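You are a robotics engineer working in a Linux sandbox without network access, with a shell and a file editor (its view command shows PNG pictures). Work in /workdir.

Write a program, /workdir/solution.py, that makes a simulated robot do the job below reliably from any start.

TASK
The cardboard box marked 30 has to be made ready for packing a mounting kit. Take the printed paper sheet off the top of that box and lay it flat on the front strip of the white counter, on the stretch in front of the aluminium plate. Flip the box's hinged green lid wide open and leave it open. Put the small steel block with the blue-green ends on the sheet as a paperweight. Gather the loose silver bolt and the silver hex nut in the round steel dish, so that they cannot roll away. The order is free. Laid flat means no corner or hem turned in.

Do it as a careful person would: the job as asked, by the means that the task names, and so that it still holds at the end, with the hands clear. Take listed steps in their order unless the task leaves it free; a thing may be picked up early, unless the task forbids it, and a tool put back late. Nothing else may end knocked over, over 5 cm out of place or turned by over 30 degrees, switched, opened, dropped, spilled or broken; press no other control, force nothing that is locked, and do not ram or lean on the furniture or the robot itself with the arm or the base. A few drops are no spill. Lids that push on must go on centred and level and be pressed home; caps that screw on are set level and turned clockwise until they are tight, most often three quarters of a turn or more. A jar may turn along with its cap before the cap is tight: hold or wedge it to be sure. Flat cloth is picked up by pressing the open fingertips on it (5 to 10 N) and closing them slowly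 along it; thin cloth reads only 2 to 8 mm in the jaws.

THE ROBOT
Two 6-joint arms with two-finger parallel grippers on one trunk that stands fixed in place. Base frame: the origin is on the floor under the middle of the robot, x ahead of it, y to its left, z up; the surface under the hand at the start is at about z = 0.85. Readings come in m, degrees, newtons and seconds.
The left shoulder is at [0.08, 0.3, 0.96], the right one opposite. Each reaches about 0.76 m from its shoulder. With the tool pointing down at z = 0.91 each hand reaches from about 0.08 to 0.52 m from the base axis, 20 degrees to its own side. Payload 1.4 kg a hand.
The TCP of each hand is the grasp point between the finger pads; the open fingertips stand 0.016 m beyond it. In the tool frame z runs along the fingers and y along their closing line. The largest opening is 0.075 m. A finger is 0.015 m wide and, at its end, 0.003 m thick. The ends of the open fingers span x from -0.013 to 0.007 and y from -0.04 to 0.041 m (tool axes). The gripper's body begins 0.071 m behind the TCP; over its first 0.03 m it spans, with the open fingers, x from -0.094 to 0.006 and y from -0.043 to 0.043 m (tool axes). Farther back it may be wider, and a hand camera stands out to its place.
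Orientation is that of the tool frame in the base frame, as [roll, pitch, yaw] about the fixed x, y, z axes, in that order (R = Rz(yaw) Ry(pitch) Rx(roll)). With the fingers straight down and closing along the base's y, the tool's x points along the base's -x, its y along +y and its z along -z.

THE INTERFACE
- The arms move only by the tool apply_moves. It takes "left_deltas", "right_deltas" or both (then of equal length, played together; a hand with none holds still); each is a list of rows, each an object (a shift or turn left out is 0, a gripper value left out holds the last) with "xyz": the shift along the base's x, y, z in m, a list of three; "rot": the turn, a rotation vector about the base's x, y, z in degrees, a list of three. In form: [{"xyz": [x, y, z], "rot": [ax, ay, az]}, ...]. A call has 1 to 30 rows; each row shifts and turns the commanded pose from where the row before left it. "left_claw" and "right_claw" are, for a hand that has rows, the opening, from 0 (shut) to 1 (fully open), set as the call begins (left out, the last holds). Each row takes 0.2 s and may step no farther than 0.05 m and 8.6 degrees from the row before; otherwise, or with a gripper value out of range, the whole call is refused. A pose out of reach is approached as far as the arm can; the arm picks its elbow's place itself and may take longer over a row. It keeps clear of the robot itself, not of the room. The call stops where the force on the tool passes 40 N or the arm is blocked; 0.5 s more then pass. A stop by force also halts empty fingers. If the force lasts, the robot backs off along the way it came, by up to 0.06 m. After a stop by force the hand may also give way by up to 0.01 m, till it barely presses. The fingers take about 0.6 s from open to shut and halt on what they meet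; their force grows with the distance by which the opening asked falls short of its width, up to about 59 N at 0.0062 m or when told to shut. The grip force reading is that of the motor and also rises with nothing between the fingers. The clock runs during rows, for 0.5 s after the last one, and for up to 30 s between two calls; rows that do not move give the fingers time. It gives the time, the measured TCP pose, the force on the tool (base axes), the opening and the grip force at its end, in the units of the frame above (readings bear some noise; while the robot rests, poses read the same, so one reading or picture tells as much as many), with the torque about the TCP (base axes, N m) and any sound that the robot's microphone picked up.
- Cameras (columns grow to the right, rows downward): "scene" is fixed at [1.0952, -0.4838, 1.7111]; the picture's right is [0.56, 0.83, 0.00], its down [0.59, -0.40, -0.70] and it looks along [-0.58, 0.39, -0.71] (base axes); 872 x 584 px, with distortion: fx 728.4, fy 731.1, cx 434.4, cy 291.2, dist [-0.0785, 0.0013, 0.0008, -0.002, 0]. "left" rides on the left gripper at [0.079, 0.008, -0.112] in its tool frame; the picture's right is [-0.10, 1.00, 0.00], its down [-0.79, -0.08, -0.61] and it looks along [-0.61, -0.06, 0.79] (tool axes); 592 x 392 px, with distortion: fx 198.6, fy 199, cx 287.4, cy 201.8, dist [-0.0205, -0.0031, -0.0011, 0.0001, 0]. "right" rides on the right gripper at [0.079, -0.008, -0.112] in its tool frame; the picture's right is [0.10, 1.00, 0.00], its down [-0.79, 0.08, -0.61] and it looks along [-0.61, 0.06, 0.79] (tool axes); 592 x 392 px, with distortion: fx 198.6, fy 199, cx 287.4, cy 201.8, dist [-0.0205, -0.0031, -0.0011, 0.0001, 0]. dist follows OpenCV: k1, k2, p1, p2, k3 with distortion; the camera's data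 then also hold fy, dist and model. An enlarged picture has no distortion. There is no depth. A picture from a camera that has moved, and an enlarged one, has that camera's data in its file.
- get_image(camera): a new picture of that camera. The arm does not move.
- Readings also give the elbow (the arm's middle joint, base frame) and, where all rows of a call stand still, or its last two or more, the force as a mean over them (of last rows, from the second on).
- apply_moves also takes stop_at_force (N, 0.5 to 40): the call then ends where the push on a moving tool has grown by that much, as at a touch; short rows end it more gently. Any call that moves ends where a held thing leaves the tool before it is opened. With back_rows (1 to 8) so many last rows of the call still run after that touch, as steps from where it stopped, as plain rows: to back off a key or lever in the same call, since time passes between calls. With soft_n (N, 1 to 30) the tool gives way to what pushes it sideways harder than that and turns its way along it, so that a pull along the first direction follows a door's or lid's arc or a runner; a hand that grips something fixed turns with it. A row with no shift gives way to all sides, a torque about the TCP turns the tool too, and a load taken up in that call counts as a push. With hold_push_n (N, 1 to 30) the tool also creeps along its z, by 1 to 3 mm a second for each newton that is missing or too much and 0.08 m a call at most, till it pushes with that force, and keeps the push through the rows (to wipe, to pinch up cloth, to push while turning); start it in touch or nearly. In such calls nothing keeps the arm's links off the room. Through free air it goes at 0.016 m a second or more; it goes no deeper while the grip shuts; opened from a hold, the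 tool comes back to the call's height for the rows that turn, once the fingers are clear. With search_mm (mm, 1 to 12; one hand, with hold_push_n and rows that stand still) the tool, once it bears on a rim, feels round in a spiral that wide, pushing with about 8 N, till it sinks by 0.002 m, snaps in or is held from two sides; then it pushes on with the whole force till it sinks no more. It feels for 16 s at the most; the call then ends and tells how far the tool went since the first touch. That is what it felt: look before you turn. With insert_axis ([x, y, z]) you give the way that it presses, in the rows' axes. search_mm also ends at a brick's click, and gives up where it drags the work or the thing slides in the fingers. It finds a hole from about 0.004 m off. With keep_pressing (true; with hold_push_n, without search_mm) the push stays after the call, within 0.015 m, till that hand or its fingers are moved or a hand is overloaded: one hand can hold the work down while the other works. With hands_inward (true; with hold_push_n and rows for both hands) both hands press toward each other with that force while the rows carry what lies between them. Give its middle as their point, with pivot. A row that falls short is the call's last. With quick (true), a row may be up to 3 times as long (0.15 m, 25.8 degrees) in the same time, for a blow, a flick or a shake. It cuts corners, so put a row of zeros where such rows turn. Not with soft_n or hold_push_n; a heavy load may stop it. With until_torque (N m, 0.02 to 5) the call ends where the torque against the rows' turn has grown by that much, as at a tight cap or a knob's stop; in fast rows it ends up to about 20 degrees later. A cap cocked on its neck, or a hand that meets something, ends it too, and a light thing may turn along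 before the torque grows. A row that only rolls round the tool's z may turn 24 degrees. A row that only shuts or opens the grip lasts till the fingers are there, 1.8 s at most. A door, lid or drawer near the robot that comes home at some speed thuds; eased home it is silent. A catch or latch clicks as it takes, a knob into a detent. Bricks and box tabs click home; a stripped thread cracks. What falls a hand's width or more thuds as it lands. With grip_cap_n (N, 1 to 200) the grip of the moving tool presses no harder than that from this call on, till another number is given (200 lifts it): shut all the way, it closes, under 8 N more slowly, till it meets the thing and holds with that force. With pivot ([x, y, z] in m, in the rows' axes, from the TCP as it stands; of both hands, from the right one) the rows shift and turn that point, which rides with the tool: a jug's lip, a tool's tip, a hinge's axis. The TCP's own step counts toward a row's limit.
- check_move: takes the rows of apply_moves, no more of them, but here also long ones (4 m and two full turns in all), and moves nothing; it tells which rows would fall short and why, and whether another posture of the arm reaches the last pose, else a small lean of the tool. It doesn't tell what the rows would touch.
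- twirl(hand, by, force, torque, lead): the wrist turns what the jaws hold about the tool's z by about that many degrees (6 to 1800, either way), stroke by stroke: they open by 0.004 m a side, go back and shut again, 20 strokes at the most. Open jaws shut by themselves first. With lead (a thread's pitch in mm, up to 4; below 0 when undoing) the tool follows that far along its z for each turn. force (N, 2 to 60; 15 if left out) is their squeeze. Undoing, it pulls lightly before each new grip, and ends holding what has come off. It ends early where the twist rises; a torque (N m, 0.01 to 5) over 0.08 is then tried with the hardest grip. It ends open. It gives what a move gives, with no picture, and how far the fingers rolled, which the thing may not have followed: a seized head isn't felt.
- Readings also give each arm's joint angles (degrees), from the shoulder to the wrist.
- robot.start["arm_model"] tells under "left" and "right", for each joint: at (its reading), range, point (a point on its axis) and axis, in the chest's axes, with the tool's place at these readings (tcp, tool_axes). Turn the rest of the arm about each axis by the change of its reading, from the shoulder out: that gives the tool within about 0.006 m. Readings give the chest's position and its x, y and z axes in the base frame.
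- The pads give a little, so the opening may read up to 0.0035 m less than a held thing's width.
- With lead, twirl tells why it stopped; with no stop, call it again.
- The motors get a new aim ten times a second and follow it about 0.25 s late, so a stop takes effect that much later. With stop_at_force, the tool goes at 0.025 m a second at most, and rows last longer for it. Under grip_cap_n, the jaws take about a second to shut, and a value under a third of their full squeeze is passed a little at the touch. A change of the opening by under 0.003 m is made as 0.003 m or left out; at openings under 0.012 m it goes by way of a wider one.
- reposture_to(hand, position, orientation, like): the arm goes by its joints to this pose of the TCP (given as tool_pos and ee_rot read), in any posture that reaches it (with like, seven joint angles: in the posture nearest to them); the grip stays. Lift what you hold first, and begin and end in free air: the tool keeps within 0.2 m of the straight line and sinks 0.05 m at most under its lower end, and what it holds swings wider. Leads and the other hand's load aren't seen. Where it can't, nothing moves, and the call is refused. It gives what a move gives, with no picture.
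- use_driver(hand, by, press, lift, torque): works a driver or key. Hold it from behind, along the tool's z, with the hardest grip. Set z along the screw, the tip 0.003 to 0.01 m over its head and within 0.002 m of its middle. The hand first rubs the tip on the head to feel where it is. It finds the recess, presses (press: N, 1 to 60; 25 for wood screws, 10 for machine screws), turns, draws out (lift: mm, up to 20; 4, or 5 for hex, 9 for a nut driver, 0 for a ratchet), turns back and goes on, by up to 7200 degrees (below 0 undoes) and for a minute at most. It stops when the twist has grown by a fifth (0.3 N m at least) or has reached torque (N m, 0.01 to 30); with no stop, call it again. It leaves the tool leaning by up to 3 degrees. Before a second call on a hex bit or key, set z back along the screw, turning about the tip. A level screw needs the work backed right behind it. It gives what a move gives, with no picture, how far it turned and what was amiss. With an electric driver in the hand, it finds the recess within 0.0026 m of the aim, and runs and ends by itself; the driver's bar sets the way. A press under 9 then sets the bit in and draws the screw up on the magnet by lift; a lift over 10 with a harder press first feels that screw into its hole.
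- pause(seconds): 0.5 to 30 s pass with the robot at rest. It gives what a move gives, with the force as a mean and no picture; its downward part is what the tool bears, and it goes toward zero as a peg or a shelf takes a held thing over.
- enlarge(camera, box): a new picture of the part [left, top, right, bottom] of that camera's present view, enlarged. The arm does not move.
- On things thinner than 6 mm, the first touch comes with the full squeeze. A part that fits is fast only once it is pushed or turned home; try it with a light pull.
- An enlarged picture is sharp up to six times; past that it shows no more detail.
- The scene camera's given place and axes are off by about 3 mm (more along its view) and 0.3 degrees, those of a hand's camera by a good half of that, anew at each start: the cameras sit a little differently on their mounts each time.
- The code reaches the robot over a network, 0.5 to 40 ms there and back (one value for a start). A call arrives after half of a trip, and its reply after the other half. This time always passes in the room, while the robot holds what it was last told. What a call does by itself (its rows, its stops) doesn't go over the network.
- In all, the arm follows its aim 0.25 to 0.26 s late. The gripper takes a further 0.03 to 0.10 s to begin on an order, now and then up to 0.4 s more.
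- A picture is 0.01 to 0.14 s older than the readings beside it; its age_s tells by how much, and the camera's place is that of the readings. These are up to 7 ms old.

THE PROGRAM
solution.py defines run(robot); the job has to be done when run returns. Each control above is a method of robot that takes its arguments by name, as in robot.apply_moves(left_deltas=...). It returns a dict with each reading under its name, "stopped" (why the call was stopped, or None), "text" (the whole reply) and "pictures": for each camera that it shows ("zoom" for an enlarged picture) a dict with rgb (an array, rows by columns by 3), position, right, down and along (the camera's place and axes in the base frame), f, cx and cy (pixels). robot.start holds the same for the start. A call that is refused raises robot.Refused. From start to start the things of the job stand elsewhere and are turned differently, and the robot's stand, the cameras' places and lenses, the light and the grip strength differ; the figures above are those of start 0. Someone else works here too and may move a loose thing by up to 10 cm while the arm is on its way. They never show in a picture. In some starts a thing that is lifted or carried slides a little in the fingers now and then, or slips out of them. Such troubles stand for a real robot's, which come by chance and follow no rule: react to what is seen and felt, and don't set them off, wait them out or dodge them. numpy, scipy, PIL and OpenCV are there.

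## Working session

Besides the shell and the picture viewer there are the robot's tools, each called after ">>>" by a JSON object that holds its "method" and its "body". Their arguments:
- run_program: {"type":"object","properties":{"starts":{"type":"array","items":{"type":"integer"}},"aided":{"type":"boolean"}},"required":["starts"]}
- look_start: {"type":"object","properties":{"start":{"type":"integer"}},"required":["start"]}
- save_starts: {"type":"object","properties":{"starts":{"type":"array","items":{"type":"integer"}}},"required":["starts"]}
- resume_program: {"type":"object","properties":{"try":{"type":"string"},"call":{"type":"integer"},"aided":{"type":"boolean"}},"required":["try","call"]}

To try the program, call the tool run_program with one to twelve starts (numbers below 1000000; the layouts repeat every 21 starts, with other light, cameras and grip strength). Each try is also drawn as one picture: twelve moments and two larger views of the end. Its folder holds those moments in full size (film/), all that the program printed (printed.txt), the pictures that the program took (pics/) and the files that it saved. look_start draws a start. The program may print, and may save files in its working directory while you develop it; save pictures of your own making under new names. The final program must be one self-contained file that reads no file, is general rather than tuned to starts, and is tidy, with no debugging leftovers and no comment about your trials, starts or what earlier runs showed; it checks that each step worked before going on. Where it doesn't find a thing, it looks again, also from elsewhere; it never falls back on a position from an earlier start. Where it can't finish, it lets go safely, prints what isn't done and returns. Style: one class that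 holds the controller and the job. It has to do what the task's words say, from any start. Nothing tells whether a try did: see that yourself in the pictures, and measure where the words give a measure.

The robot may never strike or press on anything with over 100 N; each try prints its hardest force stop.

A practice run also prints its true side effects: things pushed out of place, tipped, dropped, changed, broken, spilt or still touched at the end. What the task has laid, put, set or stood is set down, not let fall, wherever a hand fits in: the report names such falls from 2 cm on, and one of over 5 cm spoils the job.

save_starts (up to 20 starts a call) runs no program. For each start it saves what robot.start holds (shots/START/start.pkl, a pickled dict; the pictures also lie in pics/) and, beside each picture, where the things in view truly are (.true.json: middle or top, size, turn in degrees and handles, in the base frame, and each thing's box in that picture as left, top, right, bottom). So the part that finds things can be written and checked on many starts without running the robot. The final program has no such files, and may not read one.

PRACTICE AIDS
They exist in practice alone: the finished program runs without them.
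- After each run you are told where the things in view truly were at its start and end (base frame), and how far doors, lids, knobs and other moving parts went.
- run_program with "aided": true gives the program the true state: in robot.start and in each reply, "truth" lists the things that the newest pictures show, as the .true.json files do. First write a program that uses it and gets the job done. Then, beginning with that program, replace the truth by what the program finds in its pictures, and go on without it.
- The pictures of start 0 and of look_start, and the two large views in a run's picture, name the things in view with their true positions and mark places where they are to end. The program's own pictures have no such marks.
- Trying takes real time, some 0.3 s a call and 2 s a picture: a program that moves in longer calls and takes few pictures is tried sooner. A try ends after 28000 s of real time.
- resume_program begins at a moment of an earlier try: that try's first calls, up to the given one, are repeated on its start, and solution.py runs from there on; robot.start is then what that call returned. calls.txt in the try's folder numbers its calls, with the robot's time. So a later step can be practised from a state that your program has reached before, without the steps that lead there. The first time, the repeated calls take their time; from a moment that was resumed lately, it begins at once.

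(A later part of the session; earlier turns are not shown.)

>>> {"method": "run_program", "body": {"starts": [8,10,18], "aided": true}}

```text
start 8: the program ran to its end; ended at 37 s after 35 calls; force stops 0; side effects: none; picture: runs/014_start8/film.png
truly, at the start (base frame, m): printed paper sheet middle [0.695, -0.105, 0.918], its own corners [[0.641, -0.022, 0.918], [0.642, -0.187, 0.92], [0.749, -0.187, 0.918], [0.748, -0.022, 0.919]], 100% lying open; counter front strip top [0.455, -0.08, 0.85], turned -90.0 degrees; white cardboard box lid middle [0.691, -0.105, 0.916], turned to -0.0 degrees (shut 0.0, open 165.0); small sample block middle [0.52, 0.132, 0.859], turned -116.0 degrees; bolt middle [0.585, -0.433, 0.859], turned 29.0 degrees; parts dish top [0.42, -0.46, 0.864], turned 45.0 degrees; nut middle [0.494, -0.178, 0.854], turned -44.0 degrees; steel parts dish middle [0.42, -0.46, 0.871], turned 45.0 degrees; dark laptop menu key middle [0.712, 0.316, 0.868], slid to -0.0 (shut 0.0, open 0.002); dark laptop alt key middle [0.713, 0.298, 0.868], slid to -0.0 (shut 0.0, open 0.002); dark laptop fn key middle [0.712, 0.334, 0.868], slid to -0.0 (shut 0.0, open 0.002); dark laptop ctrl key middle [0.711, 0.354, 0.868], slid to -0.0 (shut 0.0, open 0.002); dark laptop network plug middle [0.705, 0.394, 0.86], turned 2.0 degrees; dark laptop space key middle [0.715, 0.238, 0.868], slid to -0.0 (shut 0.0, open 0.002); dark laptop Z key middle [0.731, 0.317, 0.868], slid to -0.0 (shut 0.0, open 0.002); dark laptop X key middle [0.732, 0.299, 0.868], slid to -0.0 (shut 0.0, open 0.002)
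truly, at the end (base frame, m): printed paper sheet middle [0.694, -0.105, 0.918], its own corners [[0.64, -0.023, 0.918], [0.642, -0.188, 0.92], [0.749, -0.187, 0.918], [0.747, -0.022, 0.919]], 100% lying open; counter front strip top [0.455, -0.08, 0.85], turned -90.0 degrees; white cardboard box lid middle [0.691, -0.105, 0.916], turned to -0.0 degrees (shut 0.0, open 165.0); small sample block middle [0.52, 0.132, 0.859], turned -116.0 degrees; bolt middle [0.585, -0.433, 0.859], turned 29.0 degrees; parts dish top [0.42, -0.46, 0.864], turned 45.0 degrees; nut middle [0.494, -0.178, 0.854], turned -44.0 degrees; white cardboard box middle [0.696, -0.105, 0.886], turned -90.0 degrees; dark laptop right key middle [0.721, 0.088, 0.868], slid to -0.0 (shut 0.0, open 0.002); suction tool middle [0.72, -0.342, 1.026], turned 87.0 degrees; brass round connector middle [0.849, -0.195, 0.863], turned 1.0 degrees; dark laptop end key middle [0.74, 0.089, 0.868], slid to -0.0 (shut 0.0, open 0.002); dark laptop down key middle [0.72, 0.106, 0.868], slid to -0.0 (shut 0.0, open 0.002); dark laptop pgdn key middle [0.758, 0.089, 0.868], slid to -0.0 (shut 0.0, open 0.002); silver round connector middle [0.868, -0.196, 0.863], turned -5.0 degrees; dark laptop up key middle [0.72, 0.124, 0.868], slid to -0.0 (shut 0.0, open 0.002)
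truly, parts that move: white cardboard box lid turns from 0 (shut) to 165 (open) degrees: -0 at the start, -0 to -0 on the way, -0 at the end; dark laptop menu key slides from 0 (shut) to 2 (open) mm: -0 at the start, -0 to -0 on the way, -0 at the end; dark laptop alt key slides from 0 (shut) to 2 (open) mm: -0 at the start, -0 to -0 on the way, -0 at the end; dark laptop fn key slides from 0 (shut) to 2 (open) mm: -0 at the start, -0 to -0 on the way, -0 at the end; dark laptop ctrl key slides from 0 (shut) to 2 (open) mm: -0 at the start, -0 to -0 on the way, -0 at the end; dark laptop space key slides from 0 (shut) to 2 (open) mm: -0 at the start, -0 to -0 on the way, -0 at the end; dark laptop Z key slides from 0 (shut) to 2 (open) mm: -0 at the start, -0 to -0 on the way, -0 at the end; dark laptop X key slides from 0 (shut) to 2 (open) mm: -0 at the start, -0 to -0 on the way, -0 at the end

start 10: the program ran to its end; ended at 39 s after 35 calls; force stops 0; side effects: none; picture: runs/014_start10/film.png
truly, at the start (base frame, m): printed paper sheet middle [0.695, 0.145, 0.918], its own corners [[0.641, 0.228, 0.918], [0.642, 0.063, 0.92], [0.749, 0.063, 0.918], [0.748, 0.228, 0.919]], 100% lying open; counter front strip top [0.455, 0.17, 0.85], turned -90.0 degrees; white cardboard box lid middle [0.691, 0.145, 0.916], turned to -0.0 degrees (shut 0.0, open 165.0); small sample block middle [0.531, 0.505, 0.859], turned -89.0 degrees; bolt middle [0.59, -0.051, 0.859], turned -47.0 degrees; parts dish top [0.407, -0.05, 0.864], turned -70.0 degrees; nut middle [0.497, 0.126, 0.854], turned -106.0 degrees; steel parts dish middle [0.407, -0.05, 0.871], turned -70.0 degrees; grey laptop network plug middle [0.645, -0.427, 0.862],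 turned 1.0 degrees; grey laptop ctrl key middle [0.672, -0.462, 0.873], slid to -0.0 (shut 0.0, open 0.002); dark laptop right key middle [0.721, 0.338, 0.868], slid to -0.0 (shut 0.0, open 0.002); dark laptop down key middle [0.72, 0.356, 0.868], slid to -0.0 (shut 0.0, open 0.002); grey laptop fn key middle [0.672, -0.482, 0.873], slid to -0.0 (shut 0.0, open 0.002); dark laptop up key middle [0.72, 0.374, 0.868], slid to -0.0 (shut 0.0, open 0.002); demo flyer middle [0.435, -0.63, 0.85], its own corners [[0.35, -0.727, 0.85], [0.498, -0.742, 0.85], [0.52, -0.533, 0.85], [0.372, -0.518, 0.85]], 100% lying open; dark laptop left key middle [0.719, 0.392, 0.868], slid to -0.0 (shut 0.0, open 0.002)
truly, at the end (base frame, m): printed paper sheet middle [0.695, 0.145, 0.918], its own corners [[0.641, 0.228, 0.918], [0.642, 0.063, 0.92], [0.749, 0.063, 0.918], [0.748, 0.228, 0.919]], 100% lying open; counter front strip top [0.455, 0.17, 0.85], turned -90.0 degrees; white cardboard box lid middle [0.691, 0.145, 0.916], turned to -0.0 degrees (shut 0.0, open 165.0); small sample block middle [0.531, 0.505, 0.859], turned -89.0 degrees; bolt middle [0.59, -0.051, 0.859], turned -47.0 degrees; parts dish top [0.407, -0.05, 0.864], turned -70.0 degrees; nut middle [0.497, 0.126, 0.854], turned -106.0 degrees; white cardboard box middle [0.696, 0.145, 0.886], turned -90.0 degrees; dark laptop right key middle [0.721, 0.338, 0.868], slid to -0.0 (shut 0.0, open 0.002); dark laptop end key middle [0.74, 0.339, 0.868], slid to -0.0 (shut 0.0, open 0.002); dark laptop down key middle [0.72, 0.356, 0.868], slid to -0.0 (shut 0.0, open 0.002); dark laptop pgdn key middle [0.758, 0.339, 0.868], slid to -0.0 (shut 0.0, open 0.002); dark laptop up key middle [0.72, 0.374, 0.868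], slid to -0.0 (shut 0.0, open 0.002); dark laptop shift key middle [0.738, 0.372, 0.868], slid to -0.0 (shut 0.0, open 0.002); dark laptop pgup key middle [0.777, 0.34, 0.868], slid to -0.0 (shut 0.0, open 0.002); dark laptop left key middle [0.719, 0.392, 0.868], slid to -0.0 (shut 0.0, open 0.002)
truly, parts that move: white cardboard box lid turns from 0 (shut) to 165 (open) degrees: -0 at the start, -0 to -0 on the way, -0 at the end; grey laptop ctrl key slides from 0 (shut) to 2 (open) mm: -0 at the start, -0 to -0 on the way, -0 at the end; dark laptop right key slides from 0 (shut) to 2 (open) mm: -0 at the start, -0 to -0 on the way, -0 at the end; dark laptop down key slides from 0 (shut) to 2 (open) mm: -0 at the start, -0 to -0 on the way, -0 at the end; grey laptop fn key slides from 0 (shut) to 2 (open) mm: -0 at the start, -0 to -0 on the way, -0 at the end; dark laptop up key slides from 0 (shut) to 2 (open) mm: -0 at the start, -0 to -0 on the way, -0 at the end; dark laptop left key slides from 0 (shut) to 2 (open) mm: -0 at the start, -0 to -0 on the way, -0 at the end; grey laptop shift key slides from 0 (shut) to 2 (open) mm: -0 at the start, -0 to -0 on the way, -0 at the end

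start 18: the program ran to its end; ended at 36 s after 35 calls; force stops 0; side effects: none; picture: runs/014_start18/film.png
truly, at the start (base frame, m): printed paper sheet middle [0.695, 0.095, 0.918], its own corners [[0.641, 0.178, 0.918], [0.642, 0.013, 0.92], [0.749, 0.013, 0.918], [0.748, 0.178, 0.919]], 100% lying open; counter front strip top [0.455, 0.12, 0.85], turned -90.0 degrees; white cardboard box lid middle [0.691, 0.095, 0.916], turned to -0.0 degrees (shut 0.0, open 165.0); small sample block middle [0.404, 0.212, 0.859], turned -23.0 degrees; bolt middle [0.576, -0.224, 0.859], turned -163.0 degrees; parts dish top [0.425, -0.202, 0.864], turned 119.0 degrees; nut middle [0.511, -0.035, 0.854], turned -155.0 degrees; steel parts dish middle [0.425, -0.202, 0.871], turned 119.0 degrees; dark laptop down key middle [0.72, 0.306, 0.868], slid to -0.0 (shut 0.0, open 0.002); dark laptop up key middle [0.72, 0.324, 0.868], slid to -0.0 (shut 0.0, open 0.002); dark laptop right key middle [0.721, 0.288, 0.868], slid to -0.0 (shut 0.0, open 0.002); dark laptop left key middle [0.719, 0.342, 0.868], slid to -0.0 (shut 0.0, open 0.002); dark laptop ctrl key middle [0.718, 0.36, 0.868], slid to -0.0 (shut 0.0, open 0.002); dark laptop alt key middle [0.718, 0.377, 0.868], slid to -0.0 (shut 0.0, open 0.002); dark laptop shift key middle [0.738, 0.322, 0.868], slid to -0.0 (shut 0.0, open 0.002); dark laptop end key middle [0.74, 0.289, 0.868], slid to -0.0 (shut 0.0, open 0.002)
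truly, at the end (base frame, m): printed paper sheet middle [0.694, 0.095, 0.918], its own corners [[0.641, 0.178, 0.918], [0.64, 0.013, 0.92], [0.747, 0.012, 0.918], [0.748, 0.177, 0.919]], 100% lying open; counter front strip top [0.455, 0.12, 0.85], turned -90.0 degrees; white cardboard box lid middle [0.691, 0.095, 0.916], turned to -0.0 degrees (shut 0.0, open 165.0); small sample block middle [0.404, 0.212, 0.859], turned -23.0 degrees; bolt middle [0.576, -0.224, 0.859], turned -163.0 degrees; parts dish top [0.425, -0.202, 0.864], turned 119.0 degrees; nut middle [0.511, -0.035, 0.854], turned -155.0 degrees; white cardboard box middle [0.696, 0.095, 0.886], turned -90.0 degrees; dark laptop right key middle [0.721, 0.288, 0.868], slid to -0.0 (shut 0.0, open 0.002); dark laptop end key middle [0.74, 0.289, 0.868], slid to -0.0 (shut 0.0, open 0.002); dark laptop down key middle [0.72, 0.306, 0.868], slid to -0.0 (shut 0.0, open 0.002); dark laptop pgdn key middle [0.758, 0.289, 0.868], slid to -0.0 (shut 0.0, open 0.002); dark laptop up key middle [0.72, 0.324, 0.868], slid to -0.0 (shut 0.0, open 0.002); dark laptop shift key middle [0.738, 0.322, 0.868], slid to -0.0 (shut 0.0, open 0.002); dark laptop pgup key middle [0.777, 0.29, 0.868], slid to -0.0 (shut 0.0, open 0.002); dark laptop left key middle [0.719, 0.342, 0.868], slid to -0.0 (shut 0.0, open 0.002)
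truly, parts that move: white cardboard box lid turns from 0 (shut) to 165 (open) degrees: -0 at the start, -0 to -0 on the way, -0 at the end; dark laptop down key slides from 0 (shut) to 2 (open) mm: -0 at the start, -0 to -0 on the way, -0 at the end; dark laptop up key slides from 0 (shut) to 2 (open) mm: -0 at the start, -0 to -0 on the way, -0 at the end; dark laptop right key slides from 0 (shut) to 2 (open) mm: -0 at the start, -0 to -0 on the way, -0 at the end; dark laptop left key slides from 0 (shut) to 2 (open) mm: -0 at the start, -0 to -0 on the way, -0 at the end; dark laptop ctrl key slides from 0 (shut) to 2 (open) mm: -0 at the start, -0 to -0 on the way, -0 at the end; dark laptop alt key slides from 0 (shut) to 2 (open) mm: -0 at the start, -0 to -0 on the way, -0 at the end; dark laptop shift key slides from 0 (shut) to 2 (open) mm: -0 at the start, -0 to -0 on the way, -0 at the end
```

```bash
cd /workdir; cat core.py; cat solution.py; ls runs | tail -8
```

```text
import cv2
import numpy as np
from scipy import ndimage
from scipy.spatial.transform import Rotation

HANDS = ("left", "right")
SIDE = {"left": 1, "right": -1}
MOTORS = [0, 1, 3, 4, 5, 6]
FULL = 0.075
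TIP = 0.016
TABLE = 0.85
UP = np.array([0.0, 0.0, 1.0])


def turn(axis, degrees):
    """Rotation matrices about one of the axes "x", "y" and "z"."""
    angles = np.radians(np.asarray(degrees, float))
    return Rotation.from_rotvec(angles[..., None] * np.eye(3)["xyz".index(axis)]).as_matrix()


def attitude(yaw, pitch, roll=0.0, lean=0.0):
    """Tool axes: fingers pitched from straight down toward the bearing yaw, then leant and rolled."""
    down = np.diag([-1.0, 1.0, -1.0])
    return turn("z", yaw) @ turn("y", np.negative(pitch)) @ turn("x", lean) @ down @ turn("z", roll)


def project(view, points):
    """Pixels (column, row) at which a picture shows points."""
    local = (np.asarray(points, float) - view["position"]) @ np.array([view["right"], view["down"], view["along"]]).T
    depth = np.maximum(local[..., 2], 1e-3)
    x, y = np.clip(local[..., 0] / depth, -2, 2), np.clip(local[..., 1] / depth, -2, 2)
    k1, k2, p1, p2, _ = view.get("dist", np.zeros(5))
    r2 = x * x + y * y
    gain = 1 + k1 * r2 + k2 * r2 * r2
    u = x * gain + 2 * p1 * x * y + p2 * (r2 + 2 * x * x)
    v = y * gain + p1 * (r2 + 2 * y * y) + 2 * p2 * x * y
    return np.stack([view["f"] * u + view["cx"], view.get("fy", view["f"]) * v + view["cy"]], -1)


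class Core:
    def __init__(self, robot):
        self.robot = robot
        self.now = dict(robot.start)
        self.model = robot.start["arm_model"]
        self.aim = {hand: self.pose(hand) for hand in HANDS}

    def call(self, name, **arguments):
        reply = getattr(self.robot, name)(**arguments)
        self.now.update(reply)
        return reply

    def pose(self, hand):
        axes = Rotation.from_euler("xyz", self.now[hand + "_ee_rot"], degrees=True).as_matrix()
        return np.array(self.now[hand + "_tool_pos"]), axes

    def joints(self, hand):
        return np.array(self.now[hand + "_joint angles"])[MOTORS]

    def forward(self, hand, joints):
        """Tool places, tool axes and Jacobians for rows of joint angles."""
        model, chest = self.model[hand], np.array(self.now["chest position"])
        joints = np.atleast_2d(joints)
        spin, shift = np.tile(np.eye(3), (len(joints), 1, 1)), np.zeros((len(joints), 3))
        points, axes = [], []
        for angles, motor in zip(joints.T, MOTORS):
            point, axis = model["point"][motor] + chest, np.array(model["axis"][motor])
            points.append(spin @ point + shift)
            axes.append(spin @ axis)
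            step = Rotation.from_rotvec(np.radians(angles - model["at"][motor])[:, None] * axis).as_matrix()
            spin = spin @ step
            shift = points[-1] - spin @ point
        place = spin @ (model["tcp"] + chest) + shift
        points, axes = np.stack(points, 1), np.stack(axes, 1)
        jacobian = np.concatenate([np.cross(axes, place[:, None] - points), 0.2 * axes], 2).transpose(0, 2, 1)
        return place, spin @ Rotation.from_matrix(np.transpose(model["tool_axes"])).as_matrix(), jacobian

    def inverse(self, hand, places, axes):
        """Joint angles for rows of tool poses, and which of them are within easy reach."""
        places, axes = np.reshape(places, (-1, 3)), np.reshape(axes, (-1, 3, 3))
        low, high = np.array(self.model[hand]["range"])[MOTORS].T + [[5, 5, 30, 5, 10, 5], [-5, -5, -15, -5, -10, -5]]
        joints = np.tile([0.0, 30.0, 90.0, 20.0, 90.0, 0.0], (len(places), 1))
        for _ in range(30):
            place, axis, jacobian = self.forward(hand, joints)
            twist = Rotation.from_matrix(axes @ axis.transpose(0, 2, 1)).as_rotvec()
            error = np.hstack([places - place, 0.2 * twist])[..., None]
            flipped = jacobian.transpose(0, 2, 1)
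            step = np.degrees(flipped @ np.linalg.solve(jacobian @ flipped + 1e-4 * np.eye(6), error))[..., 0]
            joints = np.clip(joints + step / np.maximum(1, np.abs(step).max(1, keepdims=True) / 25), low, high)
        return joints, np.linalg.norm(error[..., 0], axis=1) < 1e-3

    def follow(self, hand, poses, step=0.03, swing=6.0, opening=None, **options):
        """Lead the commanded pose through poses; False if the robot stopped on the way."""
        place, axes = self.aim[hand]
        rows = []
        for goal, goal_axes in poses:
            shift = goal - place
            twist = Rotation.from_matrix(goal_axes @ axes.T).as_rotvec(degrees=True)
            count = int(np.ceil(max(np.linalg.norm(shift) / step, np.linalg.norm(twist) / swing, 1e-6)))
            rows += [{"xyz": (shift / count).tolist(), "rot": (twist / count).tolist()}] * count
            place, axes = goal, goal_axes
        if opening is not None:
            options[hand + "_claw"] = float(np.clip(opening / FULL, 0, 1))
        for first in range(0, len(rows), 30):
            if self.call("apply_moves", **{hand + "_deltas": rows[first:first + 30]}, **options)["stopped"]:
                self.aim[hand] = self.pose(hand)
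                return False
        self.aim[hand] = place, axes
        return True

    def nudge(self, hand, shift, step=0.01, **options):
        place, axes = self.aim[hand]
        return self.follow(hand, [(place + shift, axes)], step, **options)

    def settle(self, hand, place, axes, within=0.002, step=0.015):
        """Go to a pose and make up for the sag and friction of the joints."""
        self.follow(hand, [(place, axes)], step)
        for _ in range(4):
            error = place - self.pose(hand)[0]
            if np.linalg.norm(error) < within or np.linalg.norm(self.aim[hand][0] + error - place) > 0.025:
                break
            self.nudge(hand, error)

    def travel(self, hand, place, axes, **options):
        """Go to a pose through free air, by the joints."""
        start, goal = self.joints(hand), self.inverse(hand, place, axes)[0][0]
        shares = np.linspace(0, 1, int(np.abs(goal - start).max() / 6) + 2)[1:, None]
        places, attitudes, _ = self.forward(hand, start + shares * (goal - start))
        return self.follow(hand, zip(places, attitudes), 0.045, 8.0, **options)

    def picture(self, camera):
        return self.call("get_image", camera=camera)["pictures"][camera]

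    def close_up(self, camera, view, point, radius):
        """An enlarged picture of what lies within radius of a point."""
        height, width = view["rgb"].shape[:2]
        centre = project(view, point)
        half = np.clip(radius * view["f"] / ((point - view["position"]) @ view["along"]), height / 12, height / 2)
        half = np.array([half * width / height, half])
        corner = np.clip(centre - half, 0, [width, height] - 2 * half)
        box = [int(value) for value in (*corner, *(corner + 2 * half))]
        return self.call("enlarge", camera=camera, box=box)["pictures"]["zoom"]
import sys,pickle; sys.path.insert(0,'/workdir')
from core import *
def run(robot):
    d=Core(robot); D={'items':[]}; T={}
    def note():
        for t in d.now.get('truth',[]): T[t['name']]=t
    def keep(tag,v,h=None):
        note(); D['items'].append((tag,v,h and (h,d.pose(h),d.joints(h),d.now[h+'_opening'])))
    def park(h): d.travel(h,np.array([0.27,0.36*SIDE[h],1.03]),attitude(16*SIDE[h],25),opening=FULL)
    note()
    for h in HANDS: d.nudge(h,[0,0,0.08],0.03); park(h)
    sc=d.picture('scene'); keep('scene',sc)
    B=np.array(T['printed paper sheet']['centre'])
    keep('z_sheet',d.close_up('scene',sc,B,0.12))
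    for n in ('nut','bolt','small sample block','steel parts dish'):
        if n in T: keep('z_'+n,d.close_up('scene',sc,np.array(T[n]['centre']),0.09 if 'dish' in n else 0.06))
    for n in ('nut','bolt','small sample block'):
        h='left' if 'block' in n else 'right'; P=np.array(T[n]['centre']); s=SIDE[h]
        az=np.degrees(np.arctan2(P[1]-0.3*s,P[0]-0.06)); ps=np.arange(5,50,5.)
        A=attitude(az+0*ps,ps); ok=d.inverse(h,np.tile(P+[0,0,0.045],(len(ps),1)),A)[1]; R=A[np.argmax(ok)]
        w=FULL if 'block' in n else 0.05
        d.travel(h,P+[0,0,0.12]-0.03*R[:,2]*[1,1,0],attitude(az,max(25,ps[np.argmax(ok)]+10)),opening=w); d.follow(h,[(P+[0,0,0.05]-0.012*R[:,2],R)])
        v=d.picture(h); keep('h_'+n,v,h); keep('hz_'+n,d.close_up(h,v,P,0.055),h)
        d.nudge(h,[-0.03,0,0.06],0.03)
        if n!='nut': park(h)
    h='left' if B[1]>0 else 'right'; s=SIDE[h]
    for tag,off,pit,w in (('b_far',[-0.13,0,0.06],50,FULL),('b_drag',[-0.055,0,0.01],42,FULL),('b_grip',[-0.11,0,0.003],78,0.034),('b_lid',[-0.09,0.03*s,-0.008],80,0)):
        R=attitude(-10*s,pit,90*s)
        (d.travel(h,B+off,R,opening=w) if tag=='b_far' else d.follow(h,[(B+off,R)],opening=w))
        keep(tag,d.picture(h),h)
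    D['truth']=T; pickle.dump(D,open('data.pkl','wb'))
009_start0
010_start0
011_start0
012_start0
013_start0
014_start10
014_start18
014_start8
```

```bash
cd /workdir; cat mont.py; cat last.sh; python -c "
import json
d=json.load(open('shots/0/pics/000_scene.true.json'))
print(json.dumps(d)[:3500])
"; ls shots/0/pics; ls runs/014_start8 runs/014_start8/pics | head -60
```

```text
import sys,cv2,numpy as np,os
def mont(files,out,cols=2,w=800,label=True):
    ims=[]
    for f in files:
        im=cv2.imread(f) if isinstance(f,str) else f
        h=int(im.shape[0]*w/im.shape[1]); im=cv2.resize(im,(w,h),interpolation=cv2.INTER_AREA if w<im.shape[1] else cv2.INTER_CUBIC)
        if label and isinstance(f,str): cv2.putText(im,os.path.basename(f)[:-4],(5,18),0,0.55,(0,0,255),1)
        ims.append(im)
    H=max(i.shape[0] for i in ims)
    ims=[np.pad(i,((0,H-i.shape[0]),(0,0),(0,0))) for i in ims]
    while len(ims)%cols: ims.append(np.zeros_like(ims[0]))
    cv2.imwrite(out,np.vstack([np.hstack(ims[k:k+cols]) for k in range(0,len(ims),cols)]))
if __name__=='__main__':
    mont(sys.argv[4:],sys.argv[1],int(sys.argv[2]),int(sys.argv[3]))
#!/bin/bash
# usage: last.sh cols width glob-suffix n
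R=$(ls -d /workdir/runs/* | tail -1); python3 /workdir/mont.py /workdir/tmp/a.png $1 $2 $(ls $R/pics/*$3.png | tail -$4); echo $R; date
{"time_s": 0.0, "things": [{"name": "printed paper sheet", "centre": [0.645, 0.045, 0.918], "corners": [[0.699, -0.037, 0.918], [0.698, 0.128, 0.919], [0.591, 0.128, 0.918], [0.592, -0.037, 0.92]], "top_z": 0.92, "own_corners": [[0.591, 0.128, 0.918], [0.592, -0.037, 0.92], [0.699, -0.037, 0.918], [0.698, 0.128, 0.919]], "lies_open": 1.0, "box": [498, 298, 636, 396]}, {"name": "counter front strip", "top": [0.405, 0.07, 0.85], "size": [1.12, 0.25], "yaw": -90.0}, {"name": "white cardboard box lid", "centre": [0.641, 0.045, 0.916], "handles": [[0.592, 0.045, 0.917]], "moves": "turns", "axis": [0.0, 1.0, 0.0], "pivot": [0.701, 0.046, 0.918], "now": -0.0, "shut_open": [0.0, 165.0], "box": [496, 296, 637, 398]}, {"name": "small sample block", "centre": [0.428, 0.288, 0.859], "size": [0.05, 0.047, 0.019], "yaw": -81.0, "tilt": 0, "foot_top_z": [0.85, 0.869], "box": [569, 217, 602, 243]}, {"name": "bolt", "centre": [0.521, -0.231, 0.859], "size": [0.058, 0.02, 0.017], "yaw": 53.0, "tilt": 0, "foot_top_z": [0.85, 0.867], "box": [337, 392, 377, 405]}, {"name": "parts dish", "top": [0.351, -0.146, 0.864], "size": [0.094, 0.094], "yaw": -12.0}, {"name": "nut", "centre": [0.509, 0.024, 0.854], "size": [0.019, 0.016, 0.008], "yaw": 159.0, "tilt": 0, "foot_top_z": [0.85, 0.858], "box": [488, 315, 501, 327]}, {"name": "steel parts dish", "centre": [0.351, -0.146, 0.871], "size": [0.15, 0.146, 0.042], "yaw": -12.0, "tilt": 0, "foot_top_z": [0.85, 0.892], "box": [301, 255, 397, 332]}, {"name": "dark laptop ctrl key", "centre": [0.668, 0.31, 0.868], "handles": [[0.668, 0.31, 0.869]], "moves": "slides", "axis": [0.0, 0.0, -1.0], "now": -0.0, "shut_open":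 [0.0, 0.002], "box": [690, 297, 703, 306]}, {"name": "dark laptop alt key", "centre": [0.668, 0.327, 0.868], "handles": [[0.668, 0.327, 0.869]], "moves": "slides", "axis": [0.0, 0.0, -1.0], "now": -0.0, "shut_open": [0.0, 0.002], "box": [697, 292, 710, 302]}, {"name": "dark laptop left key", "centre": [0.669, 0.292, 0.868], "handles": [[0.669, 0.292, 0.869]], "moves": "slides", "axis": [0.0, 0.0, -1.0], "now": -0.0, "shut_open": [0.0, 0.002], "box": [682, 301, 695, 312]}, {"name": "dark laptop up key", "centre": [0.67, 0.274, 0.868], "handles": [[0.67, 0.274, 0.869]], "moves": "slides", "axis": [0.0, 0.0, -1.0], "now": -0.0, "shut_open": [0.0, 0.002], "box": [675, 306, 689, 317]}, {"name": "dark laptop down key", "centre": [0.67, 0.256, 0.868], "handles": [[0.67, 0.256, 0.869]], "moves": "slides", "axis": [0.0, 0.0, -1.0], "now": -0.0, "shut_open": [0.0, 0.002], "box": [668, 312, 681, 322]}, {"name": "dark laptop right key", "centre": [0.671, 0.238, 0.868], "handles": [[0.671, 0.238, 0.869]], "moves": "slides", "axis": [0.0, 0.0, -1.0], "now": -0.0, "shut_open": [0.0, 0.002], "box": [660, 317, 674, 327]}, {"name": "dark laptop space key", "centre": [0.665, 0.388, 0.868], "handles": [[0.665, 0.388, 0.869]], "moves": "slides", "axis": [0.0, 0.0, -1.0], "now": -0.0, "shut_open": [0.0, 0.002], "box": [703, 266, 748, 297]}, {"name": "dark laptop slash key", "centre": [0.687, 0.306, 0.868], "handles": [[0.687, 0.306, 0.869]], "moves": "slides", "axis": [0.0, 0.0, -1.0], "now": -0.0, "shut_open": [0.0, 0.002], "box": [697, 305, 710, 315]}]}
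000_left.json
000_left.png
000_left.true.json
000_right.json
000_right.png
000_right.true.json
000_scene.json
000_scene.png
000_scene.true.json
runs/014_start8:
calls.txt
data.pkl
film
film.png
pics
printed.txt
solution.py

runs/014_start8/pics:
000_left.json
000_left.png
000_right.json
000_right.png
000_scene.json
000_scene.png
006_scene.json
006_scene.png
007_zoom.json
007_zoom.png
008_zoom.json
008_zoom.png
009_zoom.json
009_zoom.png
010_zoom.json
010_zoom.png
011_zoom.json
011_zoom.png
014_right.json
014_right.png
015_zoom.json
015_zoom.png
020_right.json
020_right.png
021_zoom.json
021_zoom.png
027_left.json
027_left.png
028_zoom.json
028_zoom.png
034_right.json
034_right.png
036_right.json
036_right.png
038_right.json
038_right.png
040_right.json
040_right.png
```

```bash
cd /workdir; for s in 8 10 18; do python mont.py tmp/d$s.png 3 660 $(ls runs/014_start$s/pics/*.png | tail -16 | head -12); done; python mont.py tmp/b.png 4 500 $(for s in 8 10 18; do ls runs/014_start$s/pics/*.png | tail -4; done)
```

```text
(no output)
```

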